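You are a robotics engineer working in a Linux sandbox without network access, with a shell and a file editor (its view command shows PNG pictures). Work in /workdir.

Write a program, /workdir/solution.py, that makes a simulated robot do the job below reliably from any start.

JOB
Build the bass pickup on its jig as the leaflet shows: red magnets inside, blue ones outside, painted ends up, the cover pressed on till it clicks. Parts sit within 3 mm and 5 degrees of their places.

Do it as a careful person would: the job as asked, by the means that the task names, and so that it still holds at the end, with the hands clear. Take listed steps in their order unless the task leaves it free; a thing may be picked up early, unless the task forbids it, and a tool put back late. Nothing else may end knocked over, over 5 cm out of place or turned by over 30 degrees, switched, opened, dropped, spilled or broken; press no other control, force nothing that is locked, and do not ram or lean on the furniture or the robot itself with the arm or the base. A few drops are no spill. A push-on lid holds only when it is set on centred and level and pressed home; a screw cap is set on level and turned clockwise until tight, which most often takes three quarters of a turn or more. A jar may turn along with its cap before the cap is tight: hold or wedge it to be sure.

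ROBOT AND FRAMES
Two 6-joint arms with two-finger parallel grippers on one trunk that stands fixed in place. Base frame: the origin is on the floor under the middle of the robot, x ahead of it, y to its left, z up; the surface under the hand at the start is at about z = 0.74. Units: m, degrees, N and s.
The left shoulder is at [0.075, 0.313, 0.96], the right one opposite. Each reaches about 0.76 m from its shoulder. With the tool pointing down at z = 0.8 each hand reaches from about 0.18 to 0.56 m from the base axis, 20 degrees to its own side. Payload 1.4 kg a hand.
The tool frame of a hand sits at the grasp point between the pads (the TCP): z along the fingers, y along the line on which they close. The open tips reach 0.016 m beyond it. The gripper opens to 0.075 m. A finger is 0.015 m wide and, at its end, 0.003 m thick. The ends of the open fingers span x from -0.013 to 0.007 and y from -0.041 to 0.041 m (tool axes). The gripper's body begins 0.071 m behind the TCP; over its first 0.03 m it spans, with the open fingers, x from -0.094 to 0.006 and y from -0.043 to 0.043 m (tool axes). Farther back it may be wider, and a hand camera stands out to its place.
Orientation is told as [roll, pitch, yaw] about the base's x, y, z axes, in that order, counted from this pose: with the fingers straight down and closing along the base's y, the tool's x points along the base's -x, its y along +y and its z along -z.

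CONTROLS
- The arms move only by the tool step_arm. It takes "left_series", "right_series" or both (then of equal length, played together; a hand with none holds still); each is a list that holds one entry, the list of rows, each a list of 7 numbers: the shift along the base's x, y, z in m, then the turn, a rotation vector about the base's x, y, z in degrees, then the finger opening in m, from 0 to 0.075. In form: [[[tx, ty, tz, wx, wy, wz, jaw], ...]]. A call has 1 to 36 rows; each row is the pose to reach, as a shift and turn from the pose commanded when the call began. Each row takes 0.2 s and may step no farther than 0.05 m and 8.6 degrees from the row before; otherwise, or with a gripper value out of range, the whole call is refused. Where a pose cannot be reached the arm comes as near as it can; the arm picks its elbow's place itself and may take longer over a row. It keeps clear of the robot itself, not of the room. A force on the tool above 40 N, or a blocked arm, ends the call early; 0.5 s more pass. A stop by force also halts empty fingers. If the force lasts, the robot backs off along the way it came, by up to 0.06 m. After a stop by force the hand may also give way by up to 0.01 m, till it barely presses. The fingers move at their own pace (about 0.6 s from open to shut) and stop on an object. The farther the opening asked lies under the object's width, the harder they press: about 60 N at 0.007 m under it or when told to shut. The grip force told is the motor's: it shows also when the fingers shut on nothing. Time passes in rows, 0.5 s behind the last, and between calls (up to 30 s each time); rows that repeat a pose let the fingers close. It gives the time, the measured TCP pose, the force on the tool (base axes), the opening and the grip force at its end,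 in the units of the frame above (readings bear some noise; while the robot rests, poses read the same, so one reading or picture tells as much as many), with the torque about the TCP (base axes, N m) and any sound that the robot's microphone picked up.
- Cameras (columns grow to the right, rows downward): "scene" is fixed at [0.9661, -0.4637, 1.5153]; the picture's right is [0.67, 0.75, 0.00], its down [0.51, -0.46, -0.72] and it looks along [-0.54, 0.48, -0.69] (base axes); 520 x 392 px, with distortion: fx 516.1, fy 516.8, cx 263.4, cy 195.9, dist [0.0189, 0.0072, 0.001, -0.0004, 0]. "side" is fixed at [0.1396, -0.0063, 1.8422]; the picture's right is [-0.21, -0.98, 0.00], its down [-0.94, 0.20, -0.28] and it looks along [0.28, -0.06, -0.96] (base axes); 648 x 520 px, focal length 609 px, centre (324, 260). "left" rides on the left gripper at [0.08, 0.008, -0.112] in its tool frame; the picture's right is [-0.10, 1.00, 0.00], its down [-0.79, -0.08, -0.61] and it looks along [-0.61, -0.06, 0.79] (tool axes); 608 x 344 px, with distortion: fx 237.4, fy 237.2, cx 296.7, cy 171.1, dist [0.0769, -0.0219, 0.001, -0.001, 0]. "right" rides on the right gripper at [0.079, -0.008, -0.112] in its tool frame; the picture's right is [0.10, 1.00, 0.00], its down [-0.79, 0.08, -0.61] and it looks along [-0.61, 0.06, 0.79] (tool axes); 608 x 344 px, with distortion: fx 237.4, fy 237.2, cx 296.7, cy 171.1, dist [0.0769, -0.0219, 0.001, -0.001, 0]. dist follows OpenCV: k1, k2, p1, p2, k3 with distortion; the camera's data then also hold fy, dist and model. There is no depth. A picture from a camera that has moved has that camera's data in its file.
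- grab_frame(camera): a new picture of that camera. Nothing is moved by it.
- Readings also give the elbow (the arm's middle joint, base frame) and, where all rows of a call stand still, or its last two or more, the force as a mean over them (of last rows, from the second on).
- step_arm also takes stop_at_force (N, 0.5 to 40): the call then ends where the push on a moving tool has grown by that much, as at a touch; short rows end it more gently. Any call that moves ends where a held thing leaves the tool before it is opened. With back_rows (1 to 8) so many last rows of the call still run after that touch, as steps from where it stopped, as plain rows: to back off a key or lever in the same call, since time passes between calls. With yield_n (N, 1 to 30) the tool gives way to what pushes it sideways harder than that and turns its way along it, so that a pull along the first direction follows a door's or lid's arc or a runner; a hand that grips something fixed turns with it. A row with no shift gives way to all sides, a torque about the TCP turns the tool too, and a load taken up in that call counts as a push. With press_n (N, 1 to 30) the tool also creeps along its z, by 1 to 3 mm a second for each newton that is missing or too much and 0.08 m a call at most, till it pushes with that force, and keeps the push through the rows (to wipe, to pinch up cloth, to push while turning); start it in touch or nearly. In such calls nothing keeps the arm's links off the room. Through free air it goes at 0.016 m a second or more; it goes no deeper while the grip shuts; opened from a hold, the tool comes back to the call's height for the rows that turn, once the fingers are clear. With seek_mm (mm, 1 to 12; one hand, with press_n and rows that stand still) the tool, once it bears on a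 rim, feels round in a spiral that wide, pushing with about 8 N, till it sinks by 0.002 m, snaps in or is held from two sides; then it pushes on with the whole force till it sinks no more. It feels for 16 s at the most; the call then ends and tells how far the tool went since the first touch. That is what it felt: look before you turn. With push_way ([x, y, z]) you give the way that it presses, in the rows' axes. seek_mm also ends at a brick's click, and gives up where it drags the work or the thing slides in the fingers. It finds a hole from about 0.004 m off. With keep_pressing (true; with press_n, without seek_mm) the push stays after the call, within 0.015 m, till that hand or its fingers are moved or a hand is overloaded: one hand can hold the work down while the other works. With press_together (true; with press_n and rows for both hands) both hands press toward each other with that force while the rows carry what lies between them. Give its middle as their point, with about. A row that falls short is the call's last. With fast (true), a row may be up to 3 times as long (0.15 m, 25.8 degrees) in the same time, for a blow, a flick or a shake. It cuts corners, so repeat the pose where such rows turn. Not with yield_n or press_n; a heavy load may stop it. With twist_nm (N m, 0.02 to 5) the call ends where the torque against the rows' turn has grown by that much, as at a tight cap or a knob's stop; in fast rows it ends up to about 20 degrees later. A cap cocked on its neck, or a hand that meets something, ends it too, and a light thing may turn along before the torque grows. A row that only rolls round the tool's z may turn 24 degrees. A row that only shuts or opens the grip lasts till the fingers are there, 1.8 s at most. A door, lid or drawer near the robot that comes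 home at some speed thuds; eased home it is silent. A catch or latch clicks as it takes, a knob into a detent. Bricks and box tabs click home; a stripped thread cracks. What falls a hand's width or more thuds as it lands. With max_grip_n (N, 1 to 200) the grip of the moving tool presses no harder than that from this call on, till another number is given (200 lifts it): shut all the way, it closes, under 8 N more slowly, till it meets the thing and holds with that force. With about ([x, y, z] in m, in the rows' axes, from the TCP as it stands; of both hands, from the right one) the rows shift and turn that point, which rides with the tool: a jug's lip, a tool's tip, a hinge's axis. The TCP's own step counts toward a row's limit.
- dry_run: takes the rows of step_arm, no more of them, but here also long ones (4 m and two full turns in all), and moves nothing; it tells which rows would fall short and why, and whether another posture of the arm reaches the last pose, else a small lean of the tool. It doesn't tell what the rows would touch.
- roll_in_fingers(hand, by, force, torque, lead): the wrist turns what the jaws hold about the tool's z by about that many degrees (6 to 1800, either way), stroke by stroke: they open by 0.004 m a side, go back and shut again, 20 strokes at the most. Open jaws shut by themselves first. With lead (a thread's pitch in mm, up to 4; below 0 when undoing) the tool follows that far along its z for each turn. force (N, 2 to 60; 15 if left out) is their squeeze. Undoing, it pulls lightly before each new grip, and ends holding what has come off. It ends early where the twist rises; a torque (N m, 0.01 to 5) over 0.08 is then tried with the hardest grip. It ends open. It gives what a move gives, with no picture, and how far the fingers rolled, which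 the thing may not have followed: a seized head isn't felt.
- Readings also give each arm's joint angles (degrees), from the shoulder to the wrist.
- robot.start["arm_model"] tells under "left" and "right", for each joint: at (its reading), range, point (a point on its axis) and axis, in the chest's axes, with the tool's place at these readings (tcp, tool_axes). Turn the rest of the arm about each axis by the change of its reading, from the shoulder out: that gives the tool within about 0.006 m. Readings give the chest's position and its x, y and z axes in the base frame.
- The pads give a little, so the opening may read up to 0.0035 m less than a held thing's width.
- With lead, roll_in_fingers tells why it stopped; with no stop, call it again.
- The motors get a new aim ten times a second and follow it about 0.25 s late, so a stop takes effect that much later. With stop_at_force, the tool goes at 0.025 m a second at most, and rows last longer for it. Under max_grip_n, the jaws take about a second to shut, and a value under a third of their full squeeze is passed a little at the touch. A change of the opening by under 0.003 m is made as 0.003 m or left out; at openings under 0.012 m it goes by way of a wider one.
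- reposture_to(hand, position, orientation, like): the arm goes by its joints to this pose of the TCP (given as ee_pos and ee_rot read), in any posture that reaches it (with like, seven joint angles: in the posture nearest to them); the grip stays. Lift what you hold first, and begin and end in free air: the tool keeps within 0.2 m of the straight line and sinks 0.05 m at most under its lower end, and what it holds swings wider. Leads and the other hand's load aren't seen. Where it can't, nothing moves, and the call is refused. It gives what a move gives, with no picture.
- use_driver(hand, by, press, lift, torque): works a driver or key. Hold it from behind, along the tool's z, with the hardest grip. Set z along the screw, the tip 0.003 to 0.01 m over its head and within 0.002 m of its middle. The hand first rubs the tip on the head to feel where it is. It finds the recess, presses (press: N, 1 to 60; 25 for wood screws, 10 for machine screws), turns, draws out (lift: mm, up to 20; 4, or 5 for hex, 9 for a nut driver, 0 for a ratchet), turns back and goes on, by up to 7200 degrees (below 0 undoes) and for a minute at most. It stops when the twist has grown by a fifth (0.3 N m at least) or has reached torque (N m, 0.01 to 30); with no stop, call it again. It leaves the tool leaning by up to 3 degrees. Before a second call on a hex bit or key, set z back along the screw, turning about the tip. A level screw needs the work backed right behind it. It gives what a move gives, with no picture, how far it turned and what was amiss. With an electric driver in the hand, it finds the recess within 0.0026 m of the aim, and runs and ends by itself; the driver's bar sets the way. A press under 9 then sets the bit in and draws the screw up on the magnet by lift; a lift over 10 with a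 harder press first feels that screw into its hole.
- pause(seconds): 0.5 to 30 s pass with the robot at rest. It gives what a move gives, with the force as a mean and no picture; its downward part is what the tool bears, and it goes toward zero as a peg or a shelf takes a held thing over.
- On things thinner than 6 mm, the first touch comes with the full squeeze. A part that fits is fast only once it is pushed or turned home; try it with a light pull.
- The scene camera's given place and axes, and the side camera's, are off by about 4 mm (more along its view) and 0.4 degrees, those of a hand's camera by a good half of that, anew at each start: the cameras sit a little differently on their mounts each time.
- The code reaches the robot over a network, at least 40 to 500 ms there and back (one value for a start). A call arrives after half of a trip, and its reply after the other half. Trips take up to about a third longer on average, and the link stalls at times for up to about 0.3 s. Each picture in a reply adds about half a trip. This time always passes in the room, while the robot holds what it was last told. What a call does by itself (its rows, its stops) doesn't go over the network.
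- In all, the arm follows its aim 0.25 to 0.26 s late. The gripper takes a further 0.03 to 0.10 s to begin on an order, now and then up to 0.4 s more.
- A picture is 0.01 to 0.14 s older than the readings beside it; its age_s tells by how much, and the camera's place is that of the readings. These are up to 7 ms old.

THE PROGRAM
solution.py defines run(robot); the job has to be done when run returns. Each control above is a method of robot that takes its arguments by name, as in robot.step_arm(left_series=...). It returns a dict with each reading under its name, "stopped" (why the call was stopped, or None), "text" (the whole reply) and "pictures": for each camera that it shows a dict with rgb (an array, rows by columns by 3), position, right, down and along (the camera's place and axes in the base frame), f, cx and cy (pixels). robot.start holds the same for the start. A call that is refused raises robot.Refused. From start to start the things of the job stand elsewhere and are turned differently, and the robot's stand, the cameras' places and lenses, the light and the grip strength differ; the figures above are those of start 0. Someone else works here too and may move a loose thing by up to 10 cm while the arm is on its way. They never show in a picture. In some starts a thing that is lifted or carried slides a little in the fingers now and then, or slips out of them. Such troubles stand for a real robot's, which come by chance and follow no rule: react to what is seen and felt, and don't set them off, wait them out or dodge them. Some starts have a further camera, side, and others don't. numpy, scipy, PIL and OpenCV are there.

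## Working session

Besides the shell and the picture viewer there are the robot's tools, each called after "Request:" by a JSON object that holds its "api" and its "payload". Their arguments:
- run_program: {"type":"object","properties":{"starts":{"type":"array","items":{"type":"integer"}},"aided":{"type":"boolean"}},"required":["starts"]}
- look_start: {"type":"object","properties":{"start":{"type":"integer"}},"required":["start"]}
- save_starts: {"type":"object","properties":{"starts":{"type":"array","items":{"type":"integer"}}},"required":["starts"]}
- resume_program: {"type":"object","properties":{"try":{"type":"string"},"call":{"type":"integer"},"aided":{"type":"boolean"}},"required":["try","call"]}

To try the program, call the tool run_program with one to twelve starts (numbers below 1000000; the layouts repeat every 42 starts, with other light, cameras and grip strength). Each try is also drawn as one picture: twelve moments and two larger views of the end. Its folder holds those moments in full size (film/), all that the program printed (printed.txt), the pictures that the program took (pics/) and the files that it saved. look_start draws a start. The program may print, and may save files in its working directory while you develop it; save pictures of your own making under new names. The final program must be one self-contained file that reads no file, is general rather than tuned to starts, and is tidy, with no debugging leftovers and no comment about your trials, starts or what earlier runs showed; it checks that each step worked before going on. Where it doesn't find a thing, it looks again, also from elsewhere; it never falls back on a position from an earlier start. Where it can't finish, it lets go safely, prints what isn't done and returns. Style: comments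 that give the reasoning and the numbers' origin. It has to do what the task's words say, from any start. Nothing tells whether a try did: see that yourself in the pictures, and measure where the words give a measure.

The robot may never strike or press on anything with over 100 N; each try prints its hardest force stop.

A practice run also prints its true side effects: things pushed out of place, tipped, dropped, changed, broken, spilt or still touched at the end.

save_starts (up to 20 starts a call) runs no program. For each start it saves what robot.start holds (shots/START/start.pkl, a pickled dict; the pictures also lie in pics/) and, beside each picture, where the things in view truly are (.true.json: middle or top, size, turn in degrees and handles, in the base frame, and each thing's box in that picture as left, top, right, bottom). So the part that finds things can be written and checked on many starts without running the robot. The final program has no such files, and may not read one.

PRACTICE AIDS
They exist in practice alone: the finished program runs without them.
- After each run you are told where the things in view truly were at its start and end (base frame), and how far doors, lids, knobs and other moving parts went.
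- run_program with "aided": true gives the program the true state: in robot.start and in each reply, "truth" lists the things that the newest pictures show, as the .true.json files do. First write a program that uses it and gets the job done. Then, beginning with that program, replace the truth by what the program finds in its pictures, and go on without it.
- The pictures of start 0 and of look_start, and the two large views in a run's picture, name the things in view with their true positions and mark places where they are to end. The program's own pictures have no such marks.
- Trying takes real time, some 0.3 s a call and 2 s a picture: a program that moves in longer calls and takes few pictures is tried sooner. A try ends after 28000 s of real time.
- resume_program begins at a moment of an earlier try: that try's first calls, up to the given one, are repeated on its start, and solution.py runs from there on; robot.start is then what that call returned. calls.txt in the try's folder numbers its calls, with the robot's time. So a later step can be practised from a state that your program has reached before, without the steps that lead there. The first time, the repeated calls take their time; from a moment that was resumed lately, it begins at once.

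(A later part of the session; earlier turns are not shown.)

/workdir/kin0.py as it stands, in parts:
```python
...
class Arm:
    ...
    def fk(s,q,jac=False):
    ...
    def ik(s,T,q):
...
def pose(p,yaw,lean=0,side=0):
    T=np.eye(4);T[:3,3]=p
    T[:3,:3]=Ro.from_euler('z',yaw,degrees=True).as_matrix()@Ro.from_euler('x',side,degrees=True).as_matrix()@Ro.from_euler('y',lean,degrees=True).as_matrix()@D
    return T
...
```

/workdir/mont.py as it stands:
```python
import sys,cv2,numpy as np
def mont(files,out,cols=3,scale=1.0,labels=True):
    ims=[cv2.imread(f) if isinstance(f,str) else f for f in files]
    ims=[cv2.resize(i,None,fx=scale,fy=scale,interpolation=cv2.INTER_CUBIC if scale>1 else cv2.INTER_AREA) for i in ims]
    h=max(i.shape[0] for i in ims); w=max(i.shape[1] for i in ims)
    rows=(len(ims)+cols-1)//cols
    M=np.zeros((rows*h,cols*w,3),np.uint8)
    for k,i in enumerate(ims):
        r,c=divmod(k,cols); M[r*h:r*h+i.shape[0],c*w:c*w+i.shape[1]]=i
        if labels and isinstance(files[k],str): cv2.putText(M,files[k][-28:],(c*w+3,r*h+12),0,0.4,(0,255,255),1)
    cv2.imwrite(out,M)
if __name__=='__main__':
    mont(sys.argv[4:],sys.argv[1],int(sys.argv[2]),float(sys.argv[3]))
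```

```bash
cd /workdir; ls -R runs/005_start0 | head -80; cut -c1-700 runs/005_start0/printed.txt | grep -v -e elbow -e chest -e truth | head -150; cat runs/005_start0/calls.txt | cut -c1-200
```

```text
runs/005_start0:
calls.txt
film
film.png
log.pkl
pics
printed.txt
solution.py

runs/005_start0/film:
00_0s.png
01_6s.png
02_6s.png
03_11s.png
04_17s.png
05_17s.png
06_21s.png
07_21s.png
08_28s.png
09_34s.png
10_34s.png
11_39s.png

runs/005_start0/pics:
000_left.json
000_left.png
000_right.json
000_right.png
000_scene.json
000_scene.png
000_side.json
000_side.png
002_left.json
002_left.png
005_left.json
005_left.png
007_left.json
007_left.png
009_left.json
009_left.png
012_left.json
012_left.png
015_left.json
015_left.png
017_left.json
017_left.png
018_side.json
018_side.png
019_scene.json
019_scene.png
023_right.json
023_right.png
025_right.json
025_right.png
028_right.json
028_right.png
030_right.json
030_right.png
/workdir/runs/005_start0
--- real 1.677649974822998 []
t: 3.1
left_ee_pos: [0.3989, 0.2503, 0.951]
left_ee_rot: [-0.4, -0.9, -0.8]
left_wrist_force: [-2.9, 0.5, -2.0]
left_moment: [-0.02, -0.01, 0.01]
left_finger_gap: 0.0751
left_grip_force: 0.0
left_joint angles: [7.3, 24.6, 0.0, 81.0, 73.5, 89.7, 6.5]
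right_ee_pos: [0.2777, -0.4393, 0.9568]
right_ee_rot: [0.4, 1.1, -0.4]
right_wrist_force: [0.1, -0.1, -1.0]
right_moment: [0.02, -0.03, 0.02]
right_finger_gap: 0.0751
right_grip_force: 0.1
right_joint angles: [-27.9, 6.7, 0.0, 103.0, 71.5, 90.2, -27.5]
left joints allow a turn about the tool's z of: [130.0, -110.0]
--- real 1.1603505611419678 []
t: 5.7
left_ee_pos: [0.4157, 0.1234, 0.9027]
left_ee_rot: [0.0, 1.4, -0.5]
left_wrist_force: [-3.6, 0.8, -0.8]
left_moment: [0.01, 0.02, -0.03]
left_finger_gap: 0.0751
left_grip_force: 0.0
left_joint angles: [23.7, 40.4, 0.0, 67.8, 73.2, 89.5, 23.2]
right_ee_pos: [0.2777, -0.4393, 0.9568]
right_ee_rot: [0.4, 1.1, -0.4]
right_wrist_force: [1.1, 0.7, -0.4]
right_moment: [-0.01, -0.01, -0.01]
right_finger_gap: 0.0751
right_grip_force: 0.1
right_joint angles: [-27.9, 6.7, 0.0, 103.0, 71.5, 90.2, -27.5]
left joints allow a turn about the tool's z of: [150.0, -90.0]
--- real 1.1183314323425293 []
t: 8.1
left_ee_pos: [0.4801, 0.1218, 0.8391]
left_ee_rot: [-0.5, -9.9, 1.7]
left_wrist_force: [1.0, 0.0, 0.5]
left_moment: [-0.02, 0.06, 0.0]
left_finger_gap: 0.0751
left_grip_force: 0.1
left_joint angles: [22.1, 46.5, 0.0, 70.6, 53.6, 93.5, 23.4]
right_ee_pos: [0.2778, -0.4392, 0.9568]
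right_ee_rot: [0.4, 1.1, -0.4]
right_wrist_force: [0.0, -0.1, -0.3]
right_moment: [0.01, 0.0, -0.01]
right_finger_gap: 0.0751
right_grip_force: 0.2
right_joint angles: [-27.9, 6.7, 0.0, 103.0, 71.5, 90.2, -27.5]
left joints allow a turn about the tool's z of: [140.0, -90.0]
--- real 1.0560691356658936 []
t: 10.4
left_ee_pos: [0.5079, 0.2117, 0.7998]
left_ee_rot: [1.0, -11.4, 0.8]
left_wrist_force: [0.8, 0.4, 0.7]
left_moment: [-0.01, 0.06, 0.05]
left_finger_gap: 0.0751
left_grip_force: 0.1
left_joint angles: [11.2, 48.6, 0.0, 76.2, 44.3, 93.3, 11.8]
right_ee_pos: [0.2778, -0.4392, 0.9568]
right_ee_rot: [0.4, 1.1, -0.4]
right_wrist_force: [0.7, -0.8, 0.4]
right_moment: [0.02, 0.01, -0.01]
right_finger_gap: 0.0751
right_grip_force: 0.1
right_joint angles: [-27.9, 6.7, 0.0, 103.0, 71.5, 90.2, -27.5]
left joints allow a turn about the tool's z of: [130.0, -110.0]
--- real 0.9899804592132568 []
t: 12.4
left_ee_pos: [0.5129, 0.2872, 0.7952]
left_ee_rot: [0.1, -10.7, 0.4]
left_wrist_force: [0.0, 0.4, -0.3]
left_moment: [0.0, 0.01, 0.03]
left_finger_gap: 0.0751
left_grip_force: 0.1
left_joint angles: [1.6, 48.6, 0.0, 77.4, 43.4, 90.5, 2.0]
right_ee_pos: [0.2778, -0.4392, 0.9568]
right_ee_rot: [0.4, 1.1, -0.4]
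right_wrist_force: [0.1, 0.1, 0.1]
right_moment: [-0.02, -0.03, -0.01]
right_finger_gap: 0.0751
right_grip_force: 0.0
right_joint angles: [-27.9, 6.7, 0.0, 103.0, 71.5, 90.2, -27.5]
left joints allow a turn about the tool's z of: [120.0, -120.0]
--- real 2.120563507080078 []
t: 16.8
left_ee_pos: [0.4415, 0.1565, 0.8641]
left_ee_rot: [-0.4, 20.2, 86.4]
left_wrist_force: [2.2, 0.4, 0.4]
left_moment: [0.05, 0.01, -0.02]
left_finger_gap: 0.0751
left_grip_force: 0.0
left_joint angles: [6.6, 31.6, 0.0, 97.0, 49.8, 69.9, 93.4]
right_ee_pos: [0.2777, -0.4393, 0.9568]
right_ee_rot: [0.4, 1.1, -0.4]
right_wrist_force: [0.8, 0.1, -0.4]
right_moment: [-0.03, 0.01, -0.02]
right_finger_gap: 0.0751
right_grip_force: 0.2
right_joint angles: [-27.9, 6.7, 0.0, 103.0, 71.5, 90.2, -27.5]
left joints allow a turn about the tool's z of: [220.0, -20.0]
--- real 1.350039005279541 []
t: 19.8
left_ee_pos: [0.521, -0.0012, 0.8241]
left_ee_rot: [-2.1, 25.6, 90.6]
left_wrist_force: [-3.2, 0.8, -0.2]
left_moment: [0.02, -0.03, 0.03]
left_finger_gap: 0.0751
left_grip_force: 0.0
left_joint angles: [22.7, 55.4, 0.0, 67.6, 44.3, 67.5, 116.3]
right_ee_pos: [0.2777, -0.4393, 0.9568]
right_ee_rot: [0.4, 1.1, -0.4]
right_wrist_force: [-0.2, -0.2, 0.2]
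right_moment: [0.0, 0.0, -0.03]
right_finger_gap: 0.0751
right_grip_force: 0.0
right_joint angles: [-27.9, 6.7, 0.0, 103.0, 71.5, 90.2, -27.5]
left joints allow a turn about the tool's z of: [80.0, 0.0]
--- real 2.186140537261963 []
t: 25.3
left_ee_pos: [0.4054, 0.2361, 0.9395]
left_ee_rot: [-0.2, 0.9, 3.5]
left_wrist_force: [2.3, 0.0, 0.8]
left_moment: [-0.01, -0.08, 0.02]
left_finger_gap: 0.0751
left_grip_force: 0.1
left_joint angles: [8.8, 28.5, 0.0, 78.2, 74.2, 89.7, 12.3]
right_ee_pos: [0.2778, -0.4393, 0.9568]
right_ee_rot: [0.4, 1.1, -0.4]
right_wrist_force: [0.4, 0.8, -0.4]
right_moment: [0.0, 0.0, -0.02]
right_finger_gap: 0.0751
right_grip_force: 0.1
right_joint angles: [-27.9, 6.7, 0.0, 103.0, 71.5, 90.2, -27.5]
left joints allow a turn about the tool's z of: [130.0, -110.0]
--- real 1.4227941036224365 []
t: 27.9
left_ee_pos: [0.404, 0.2395, 0.9395]
left_ee_rot: [0.3, 1.0, 1.5]
left_wrist_force: [2.2, -0.2, 1.0]
left_moment: [-0.01, 0.0, 0.03]
left_finger_gap: 0.0751
left_grip_force: 0.1
left_joint angles: [8.8, 28.2, 0.0, 78.6, 74.2, 90.1, 10.2]
right_ee_pos: [0.3985, -0.2509, 0.9504]
right_ee_rot: [0.4, -1.2, 1.3]
right_wrist_force: [-2.3, -0.3, -0.7]
right_moment: [0.0, 0.0, 0.04]
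1 3.1 s step_arm
2 3.6 s grab_frame
3 5.7 s step_arm
4 6.2 s grab_frame
5 8.1 s step_arm
6 8.6 s grab_frame
7 10.4 s step_arm
8 10.8 s grab_frame
9 12.4 s step_arm
10 12.9 s grab_frame
11 16.8 s step_arm
12 17.2 s grab_frame
13 19.8 s step_arm
14 20.1 s grab_frame
15 20.8 s grab_frame
16 21.3 s grab_frame
17 25.3 s step_arm
18 27.9 s step_arm
19 28.4 s grab_frame
20 30.9 s step_arm
21 31.4 s grab_frame
22 33.7 s step_arm
23 34.1 s grab_frame
24 36.1 s step_arm
25 36.5 s grab_frame
26 37.1 s dry_run
27 38.7 s pause
```

View /workdir/runs/005_start0/film.png

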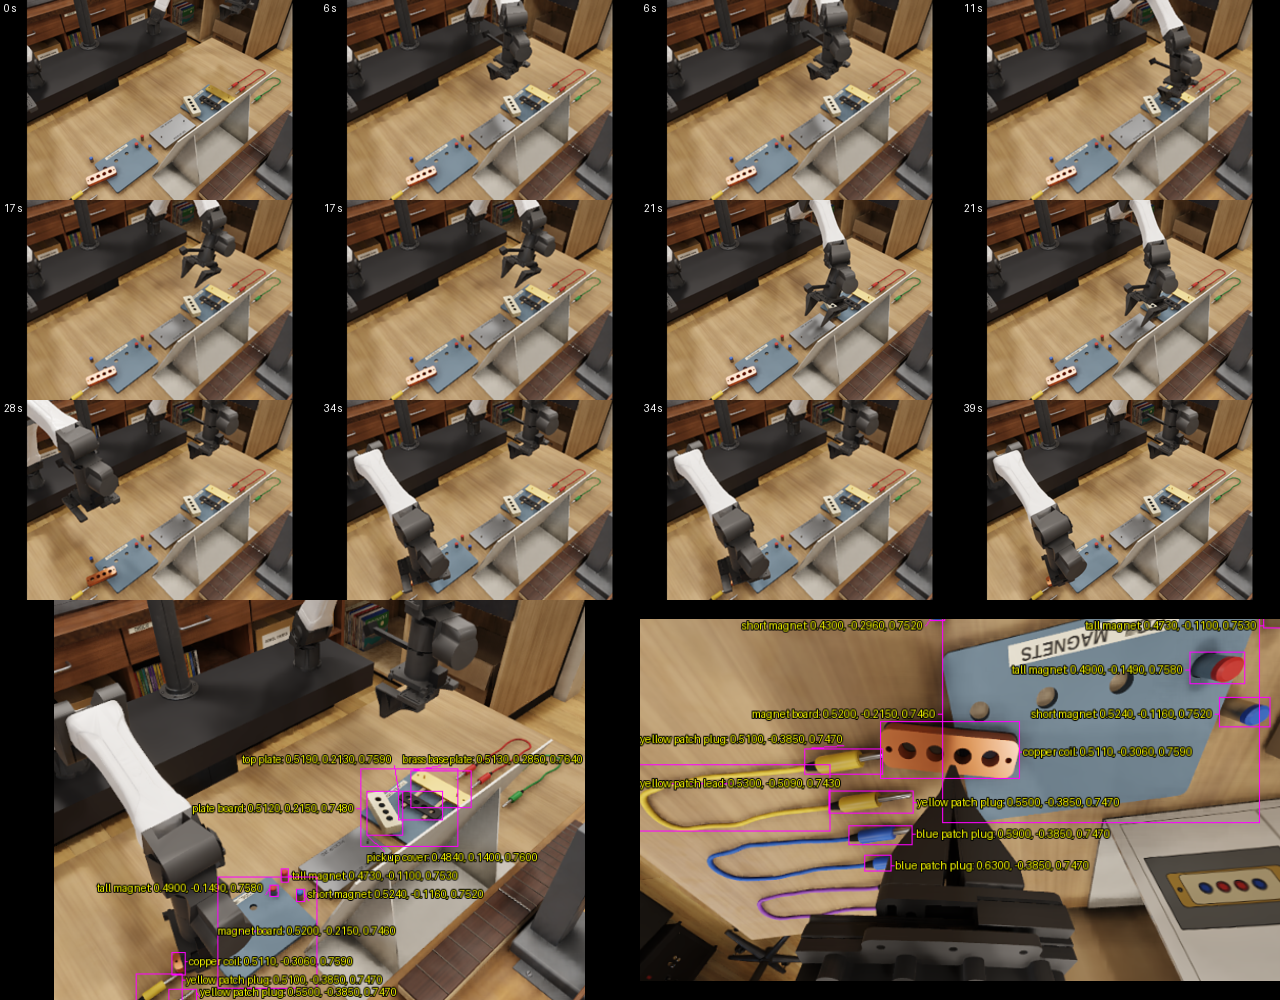

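```bash
cd /workdir; R=runs/005_start0/pics; python3 mont.py v/a.png 2 1.6 $R/00{2,5,7,9}_left.png $R/01{2,5}_left.png;  python3 mont.py v/b.png 2 1.6 $R/017_left.png $R/02{3,5,8}_right.png $R/030_right.png $R/018_side.png; grep -e "pic real" runs/005_start0/printed.txt | cut -c1-400; grep "^{" runs/005_start0/printed.txt | cut -c1-1200
```

```text
pic real 0.6834399700164795 ['stopped', 'text', 'taken', 'truth', 'pictures']
pic real 0.8044276237487793 ['stopped', 'text', 'taken', 'truth', 'pictures']
pic real 0.7086529731750488 ['stopped', 'text', 'taken', 'truth', 'pictures']
pic real 0.6191785335540771 ['stopped', 'text', 'taken', 'truth', 'pictures']
pic real 0.606438398361206 ['stopped', 'text', 'taken', 'truth', 'pictures']
pic real 0.7348270416259766 ['stopped', 'text', 'taken', 'truth', 'pictures']
pic real 0.5803918838500977 ['stopped', 'text', 'taken', 'truth', 'pictures']
pic real 0.7017579078674316 ['stopped', 'text', 'taken', 'truth', 'pictures']
pic real 0.6269371509552002 ['stopped', 'text', 'taken', 'truth', 'pictures']
pic real 0.8985185623168945 ['stopped', 'text', 'taken', 'truth', 'pictures']
pic real 0.7094812393188477 ['stopped', 'text', 'taken', 'truth', 'pictures']
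pic real 0.774132251739502 ['stopped', 'text', 'taken', 'truth', 'pictures']
pic real 0.627307653427124 ['stopped', 'text', 'taken', 'truth', 'pictures']
{'stopped': None, 'text': 'right hand would fall short: row 1 (row 1: joint 4 at its end (1 is at the shoulder); short by 0.299 m and 0.0 degrees; no clear posture reaches the last pose from here)', 'right hand would fall short': 'row 1 (row 1: joint 4 at its end (1 is at the shoulder); short by 0.299 m and 0.0 degrees; no clear posture reaches the last pose from here)', 'truth': [{'name': 'brass baseplate', 'centre': [0.513, 0.285, 0.764], 'size': [0.13, 0.042, 0.015], 'yaw': 5.0, 'tilt': 0, 'foot_top_z': [0.757, 0.772]}, {'name': 'copper coil', 'centre': [0.511, -0.306, 0.759], 'size': [0.095, 0.03, 0.014], 'yaw': -106.0, 'tilt': 2, 'foot_top_z': [0.75, 0.768]}, {'name': 'short magnet', 'centre': [0.524, -0.116, 0.752], 'size': [0.012, 0.012, 0.023], 'yaw': -8.0, 'tilt': 0, 'foot_top_z': [0.74, 0.763]}, {'name': 'tall magnet', 'centre': [0.49, -0.149, 0.758], 'size': [0.012, 0.012, 0.026], 'yaw': -90.0, 'tilt': 0, 'foot_top_z': [0.745, 0.771]}, {'name': 'tall magnet', 'centre': [0.473, -0.11, 0.753], 'size': [0.012, 0.012, 0.026], 'yaw': 113.0, 'tilt': 0, 'foot_top_z': [0.74, 0.766]}, {'name': 'short magnet', 'centre': [0.43, -0.296, 0.752], 'size': [0.012, 0.012, 0.023], 'yaw': 
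```

View /workdir/v/a.png

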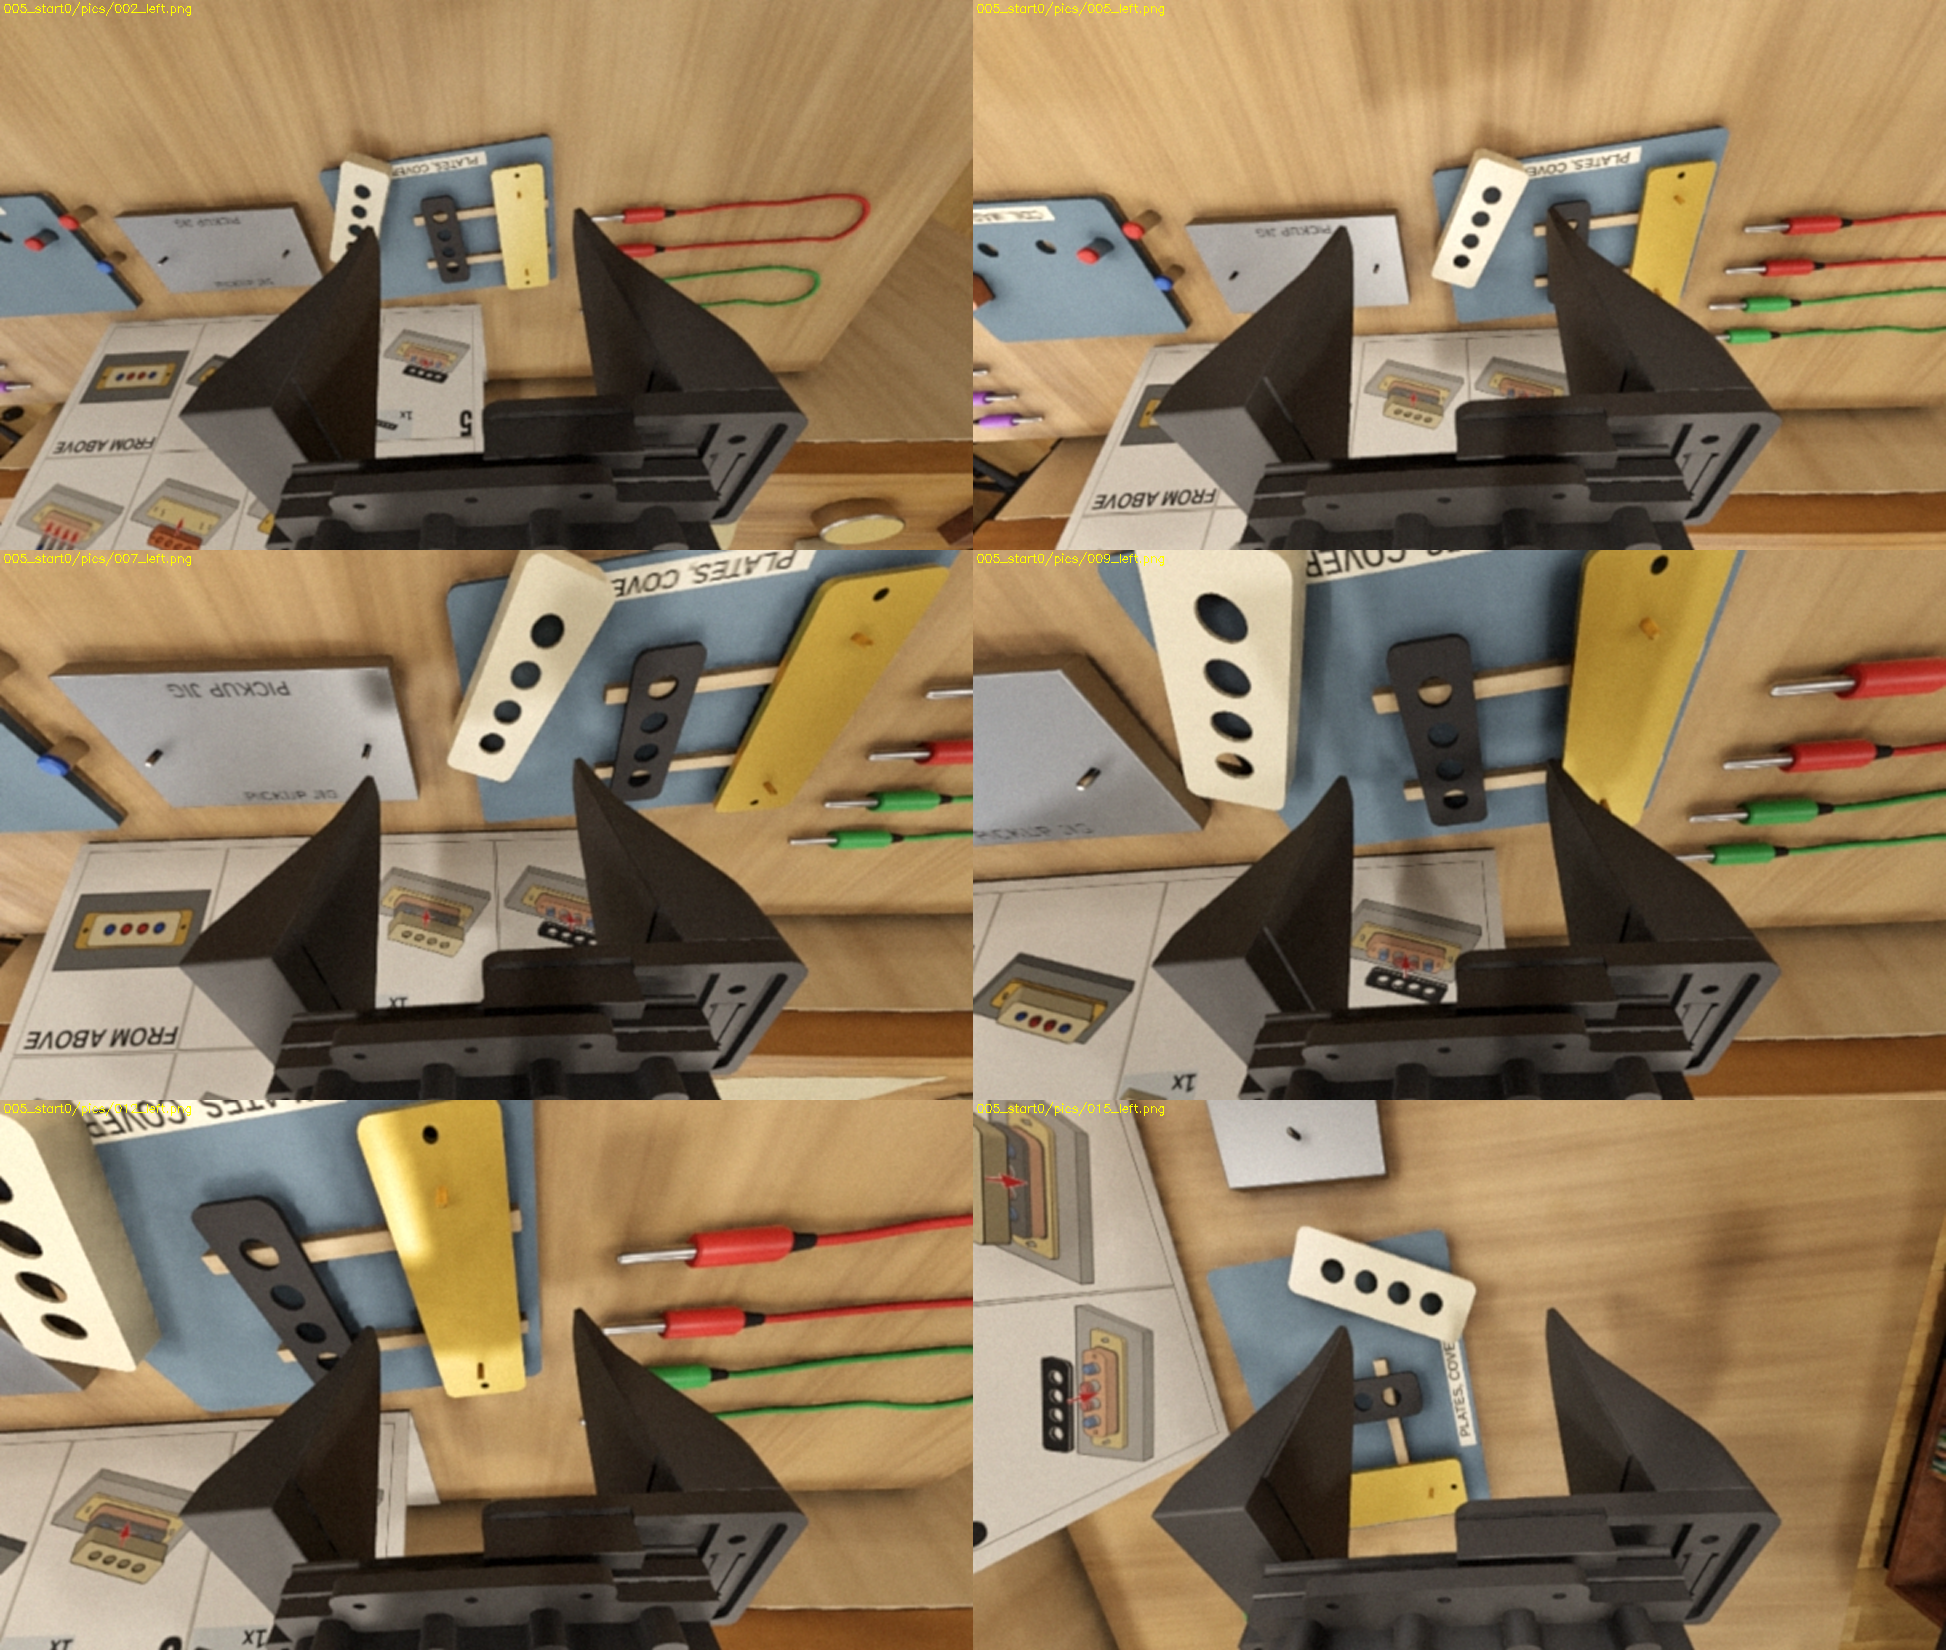

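View /workdir/v/b.png

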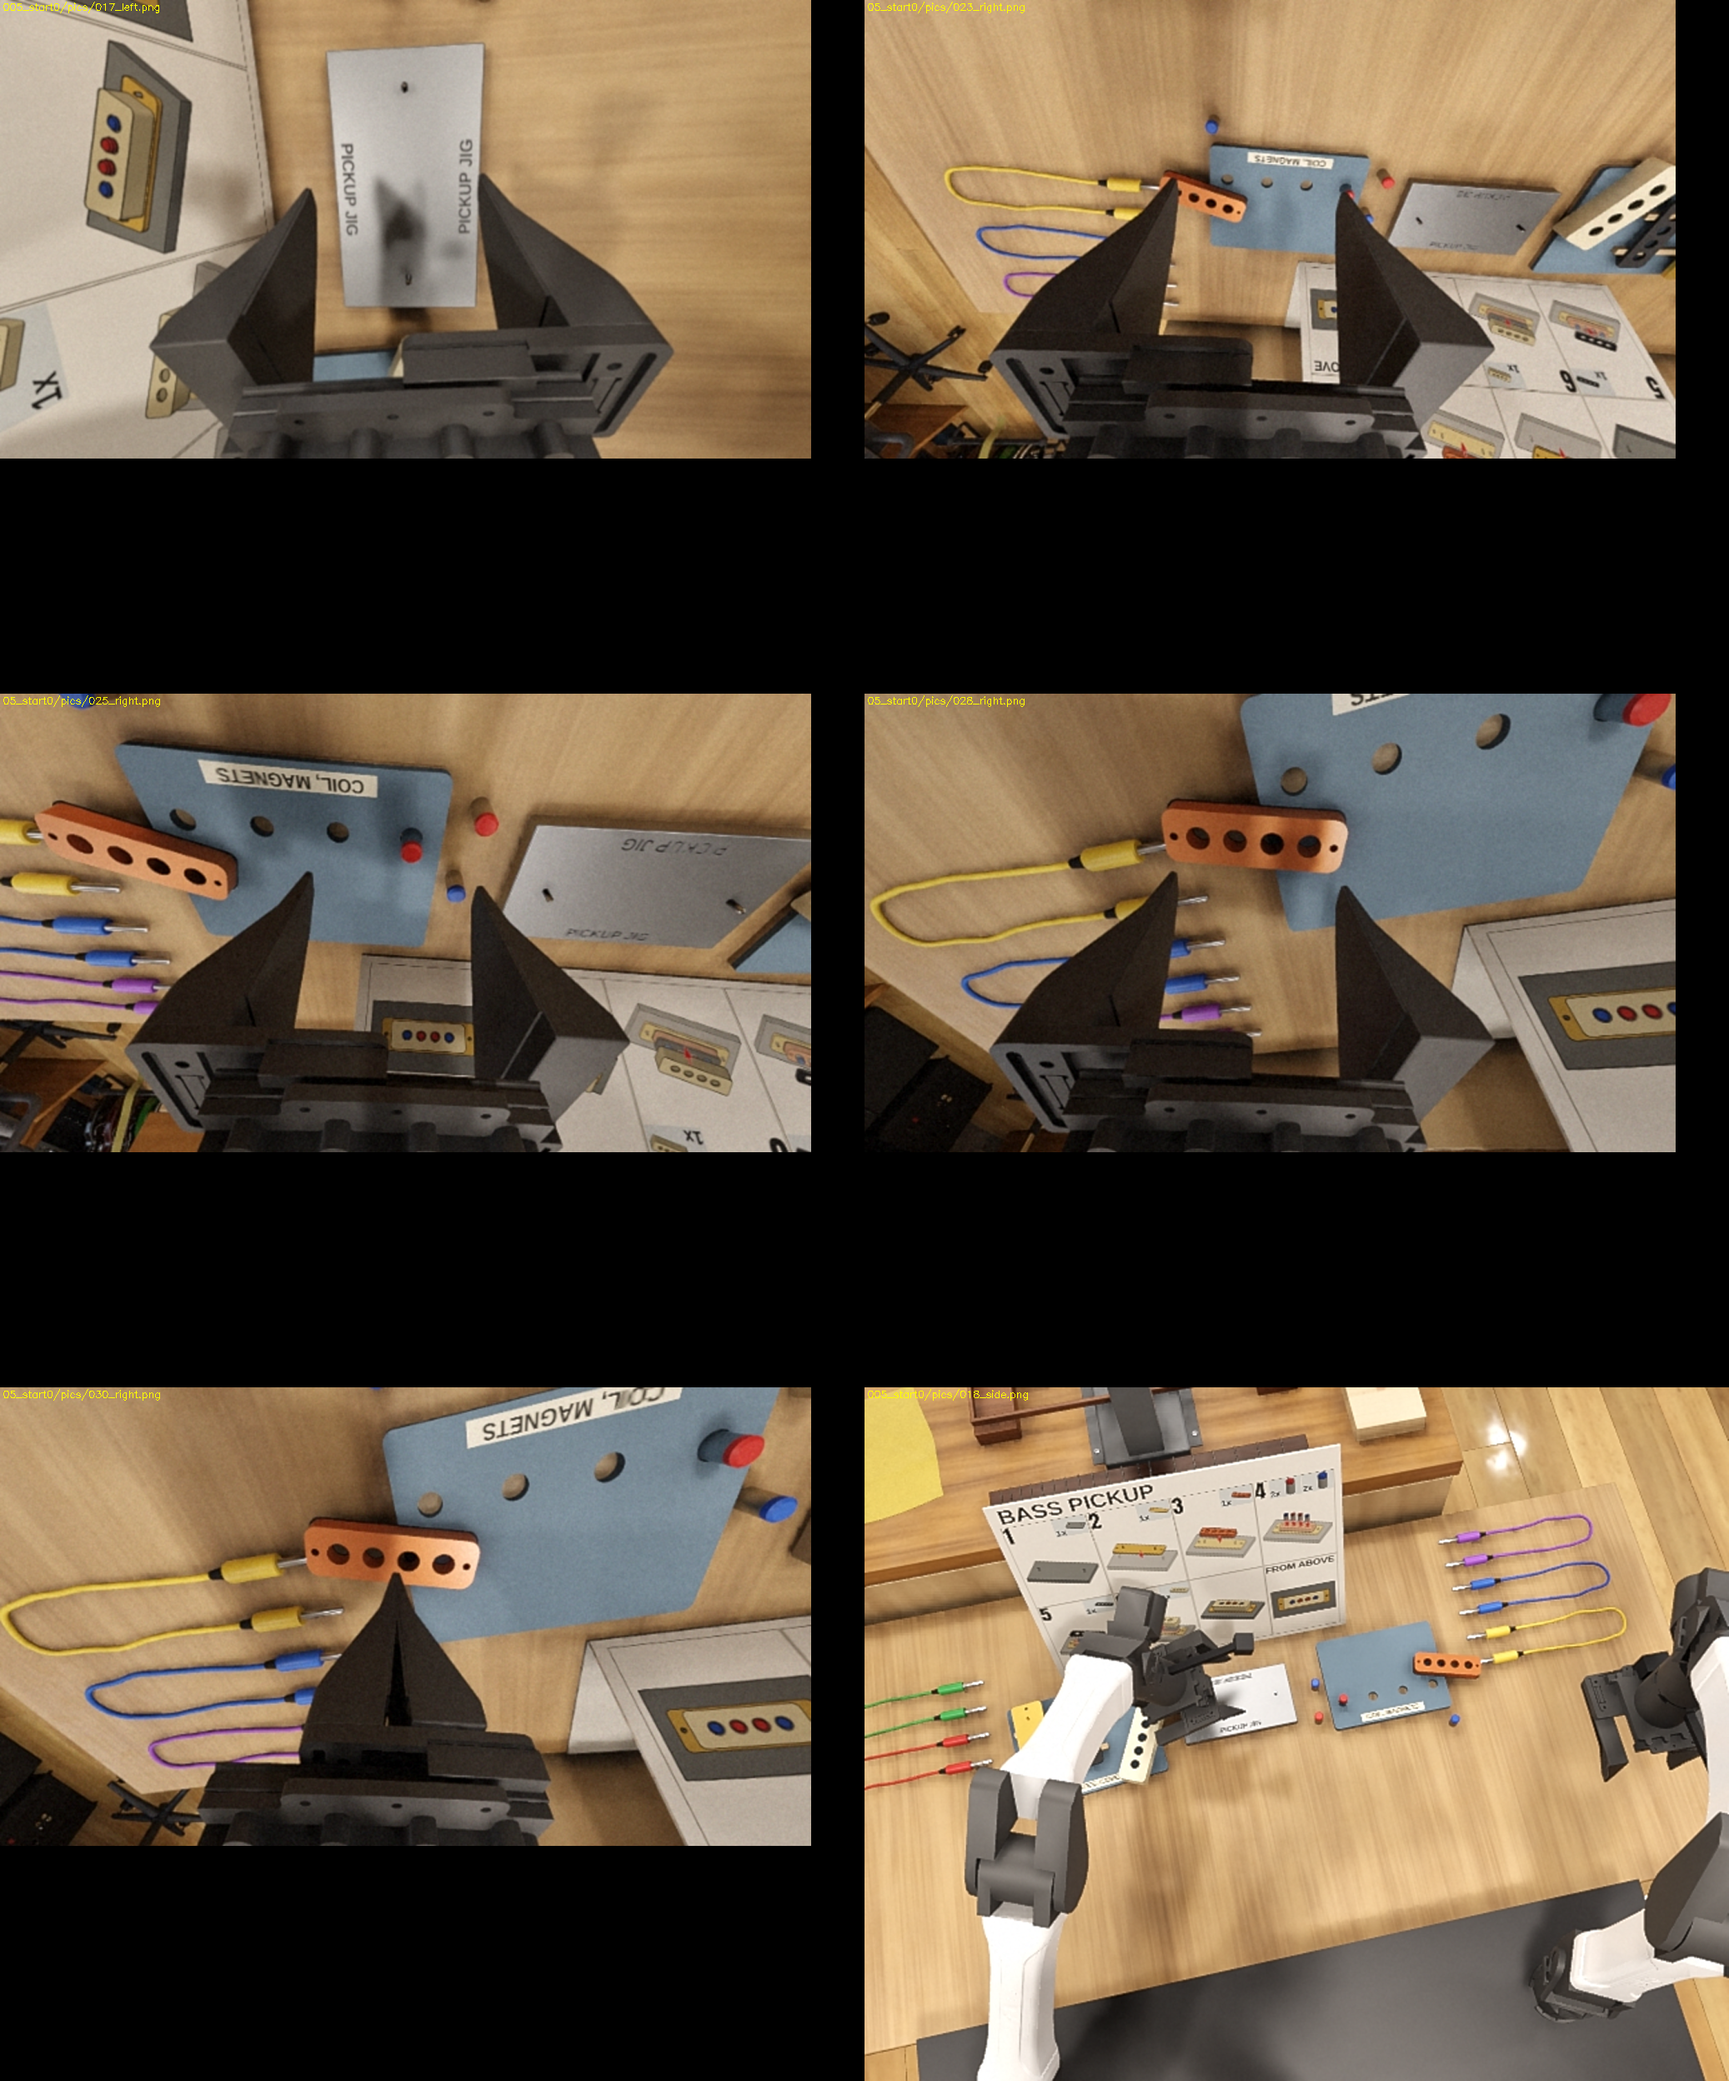

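```bash
cd /workdir; cat > exp_common.py <<'E'
import numpy as np, pickle, os, sys, time
from scipy.spatial.transform import Rotation as Ro
sys.path.insert(0,'/workdir')
from kin0 import Arm,pose,D
def rd(r,h):
    T=np.eye(4);T[:3,3]=r[h+'_ee_pos'];T[:3,:3]=Ro.from_euler('xyz',r[h+'_ee_rot'],degrees=True).as_matrix()@D
    return T
class X:
    def __init__(s,robot):
        s.robot=robot; s.r=robot.start; s.LOG=[('start',None,None,robot.start)]
        s.cmd={h:rd(s.r,h) for h in('left','right')}; s.jaw={'left':.075,'right':.075}
        s.arm={h:Arm(s.r['arm_model'][h],np.array(s.r['chest position'])) for h in('left','right')}
    def path(s,h,Ts,jaw=None,**kw):
        if jaw is not None: s.jaw[h]=jaw
        A=s.cmd[h]
        rows=[list(T[:3,3]-A[:3,3])+list(Ro.from_matrix(T[:3,:3]@A[:3,:3].T).as_rotvec(degrees=True))+[s.jaw[h]] for T in Ts]
        rows=[[float(v) for v in r] for r in rows]
        s.r=s.robot.step_arm(**{h+'_series':[rows]},**kw); s.cmd[h]=Ts[-1].copy()
        s.LOG.append(('step',h,Ts[-1],s.r)); return s.r
    def go(s,h,T,jaw=None,step=0.03,hold=1,**kw):
        A=s.cmd[h]
        d=T[:3,3]-A[:3,3]; w=Ro.from_matrix(T[:3,:3]@A[:3,:3].T).as_rotvec()
        n=int(max(np.linalg.norm(d)/step,np.degrees(np.linalg.norm(w))/7,0))+1
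        Ts=[]
        for i in range(n):
            B=A.copy();B[:3,3]+=d*(i+1)/n;B[:3,:3]=Ro.from_rotvec(w*(i+1)/n).as_matrix()@A[:3,:3];Ts.append(B)
        return s.path(h,Ts+[T]*hold,jaw,**kw)
    def pause(s,h,t):
        s.r=s.robot.pause(seconds=t); s.LOG.append(('pause',h,s.cmd[h],s.r)); return s.r
    def pic(s,c):
        r=s.robot.grab_frame(camera=c); s.LOG.append(('pic',c,s.cmd.get(c),r)); return r['pictures'][c]
    def q(s,h,T=None):
        q0=np.radians(np.array(s.r[h+'_joint angles'])[[0,1,3,4,5,6]])
        return s.arm[h].ik(rd(s.r,h) if T is None else T,q0)[0]
    def save(s): pickle.dump(s.LOG,open('log.pkl','wb'))
E
cat > solution.py <<'E'
import sys; sys.path.insert(0,'/workdir')
from exp_common import *
np.set_printoptions(precision=2,suppress=True,linewidth=150)
def run(robot):
    x=X(robot); h='left'
    def rep(tag):
        T=rd(x.r,h); C=x.cmd[h]
        print(tag,x.r['t'],'pos',T[:3,3]*1e3,'err',(T[:3,3]-C[:3,3])*1e3,'q',np.degrees(x.q(h)),'qerr',np.degrees(x.q(h)-x.q(h,C)),x.r[h+'_wrist_force'])
    x.go(h,pose([.42,.2,.92],45,10)); rep('a')
    T0=pose([.50,.05,.83],90,22)
    x.go(h,T0); rep('b')
    for k in range(4): x.pause(h,[.5,1,3,10][k]); rep('p')
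    x.pic(h)
    q0=x.q(h,T0)
    # all joints together, small steps in joint space
    a=0
    for d in [.1]*14+[-.1]*28+[.1]*28:
        a+=d
        x.go(h,x.arm[h].fk(q0+np.radians(a)*np.array([1,1,1,2,2,-2.]))); rep('s%.1f'%a)
        if round(a*10)%4==0: x.pic(h)
    for k in range(3): x.pause(h,[1,3,10][k]); rep('p')
    x.save()
E
```

```text
(no output)
```

Request:
{"api": "run_program", "payload": {"starts": [0]}}

```text
start 0: the program ran to its end; ended at 147 s after 97 calls; force stops 0; side effects: none; picture: runs/006_start0/film.png
truly, at the start (base frame, m): brass baseplate middle [0.513, 0.285, 0.764], turned 5.0 degrees; copper coil middle [0.511, -0.306, 0.759], turned -106.0 degrees; short magnet middle [0.524, -0.116, 0.752], turned -8.0 degrees; tall magnet middle [0.49, -0.149, 0.758], turned -90.0 degrees; tall magnet middle [0.473, -0.11, 0.753], turned 113.0 degrees; short magnet middle [0.43, -0.296, 0.752], turned -108.0 degrees; top plate middle [0.519, 0.213, 0.759], turned 5.0 degrees; pickup cover middle [0.484, 0.14, 0.76], turned -23.0 degrees; yellow patch plug middle [0.51, -0.385, 0.747], turned -85.0 degrees; red patch lead middle [0.53, 0.509, 0.743]; red patch plug middle [0.51, 0.385, 0.747], turned -178.0 degrees; yellow patch lead middle [0.53, -0.509, 0.743]; yellow patch plug middle [0.55, -0.385, 0.747], turned 2.0 degrees; red patch plug middle [0.55, 0.385, 0.747], turned -178.0 degrees; blue patch plug middle [0.59, -0.385, 0.747], turned 2.0 degrees; green patch lead middle [0.61, 0.509, 0.743]
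truly, at the end (base frame, m): brass baseplate middle [0.513, 0.285, 0.764], turned 5.0 degrees; copper coil middle [0.511, -0.306, 0.759], turned -106.0 degrees; short magnet middle [0.524, -0.116, 0.752], turned -8.0 degrees; tall magnet middle [0.49, -0.149, 0.758], turned -90.0 degrees; tall magnet middle [0.473, -0.11, 0.753], turned 113.0 degrees; short magnet middle [0.43, -0.296, 0.752], turned -108.0 degrees; top plate middle [0.519, 0.213, 0.759], turned 5.0 degrees; pickup cover middle [0.484, 0.14, 0.76], turned -23.0 degrees; pickup jig middle [0.52, 0.0, 0.753], turned -90.0 degrees; plate board middle [0.512, 0.215, 0.748], turned -85.0 degrees; pickup leaflet middle [0.685, 0.028, 0.883], turned -90.0 degrees; magnet board middle [0.52, -0.215, 0.746], turned -90.0 degrees; yellow patch plug middle [0.51, -0.385, 0.747], turned -85.0 degrees; guitar neck middle [0.815, 0.05, 0.872], turned 90.0 degrees; yellow patch lead middle [0.53, -0.509, 0.743]; middle fret middle [0.815, 0.05, 0.885], slid to 0.0 (shut 0.0, open 0.002)
truly, parts that move: middle fret slides from 0 (shut) to 2 (open) mm: 0 at the start, 0 to 0 on the way, 0 at the end
9 -0.   -1.04 -0.5   0.69] [0.7, -0.3, -0.2]
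s0.3 113.4 pos [501.8  51.2 830.1] err [7.26 0.68 5.44] q [ 18.32  48.95  76.2   47.18  69.43 109.98] qerr [-0.42 -0.44 -0.09 -1.06 -0.36  0.81] [0.7, 0.5, 1.2]
s0.4 114.8 pos [501.3  51.1 829.7] err [8.59 0.39 6.79] q [ 18.36  49.03  76.11  47.35  69.48 109.87] qerr [-0.48 -0.46 -0.29 -1.08 -0.51  0.9 ] [1.1, -0.6, 0.4]
s0.5 116.8 pos [496.7  51.8 828. ] err [5.83 0.89 6.83] q [ 18.43  49.04  76.34  48.11  69.46 109.31] qerr [-0.51 -0.55 -0.16 -0.53 -0.72  0.54] [-1.0, 0.3, 0.1]
s0.6 118.1 pos [495.2  50.6 827.1] err [ 6.18 -0.52  7.66] q [ 18.72  49.04  76.37  48.21  69.84 109.26] qerr [-0.32 -0.65 -0.22 -0.62 -0.54  0.69] [1.6, 0.6, 0.4]
s0.7 119.4 pos [494.8  50.8 826.7] err [ 7.64 -0.55  8.97] q [ 18.74  49.03  76.44  48.22  69.93 109.16] qerr [-0.4  -0.76 -0.26 -0.82 -0.66  0.79] [1.2, -0.4, 0.9]
s0.8 120.7 pos [492.5  51.3 825.9] err [ 7.2  -0.28  9.86] q [ 18.78  48.97  76.65  48.47  70.01 108.69] qerr [-0.46 -0.92 -0.14 -0.77 -0.77  0.52] [-1.6, 0.7, 1.0]
s0.9 122.7 pos [492.3  50.9 825.6] err [ 8.87 -0.93 11.25] q [ 18.85  49.08  76.48  48.62  70.09 108.54] qerr [-0.49 -0.91 -0.42 -0.82 -0.89  0.57] [1.8, -0.1, 0.8]
s1.0 124.0 pos [490.9  51.1 824.3] err [ 9.34 -0.98 11.61] q [ 18.97  49.14  76.5   48.86  70.41 108.46] qerr [-0.46 -0.95 -0.5  -0.78 -0.77  0.69] [-0.2, 0.2, 0.8]
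s1.1 125.3 pos [489.6  50.9 823. ] err [ 9.92 -1.45 11.97] q [ 19.19  49.08  76.72  48.83  70.9  108.53] qerr [-0.35 -1.11 -0.37 -1.01 -0.49  0.96] [-0.7, 0.7, 1.2]
s1.2 126.7 pos [488.   51.4 822.5] err [10.21 -1.22 13.11] q [ 19.18  49.13  76.7   49.14  70.91 107.85] qerr [-0.46 -1.16 -0.49 -0.89 -0.68  0.48] [-0.1, 0.4, 1.4]
s1.3 128.6 pos [484.2  52.6 818.7] err [ 8.3  -0.31 10.93] q [ 19.32  49.13  77.37  49.19  71.31 107.85] qerr [-0.42 -1.26  0.07 -1.05 -0.47  0.68] [-0.2, 1.0, 0.5]
s1.4 129.9 pos [482.3  52.6 817.7] err [ 8.3  -0.6  11.54] q [ 19.42  49.11  77.58  49.34  71.42 107.85] qerr [-0.42 -1.38  0.18 -1.1  -0.57  0.88] [0.6, 0.0, 0.7]
p 131.9 pos [482.1  52.8 817.3] err [ 8.1  -0.4  11.14] q [ 19.44  49.1   77.65  49.3   71.51 107.86] qerr [-0.4  -1.39  0.25 -1.14 -0.47  0.89] [0.7, 0.1, -0.1]
p 135.8 pos [481.7  52.6 816.9] err [ 7.7  -0.6  10.74] q [ 19.49  49.21  77.51  49.48  71.58 107.78] qerr [-0.35 -1.28  0.11 -0.96 -0.41  0.8 ] [-0.8, -0.3, 0.9]
p 146.7 pos [480.7  52.2 815.6] err [ 6.7  -1.    9.44] q [ 19.59  49.33  77.56  49.51  71.62 107.81] qerr [-0.25 -1.16  0.16 -0.93 -0.37  0.84] [-0.1, 0.4, 0.8]
```

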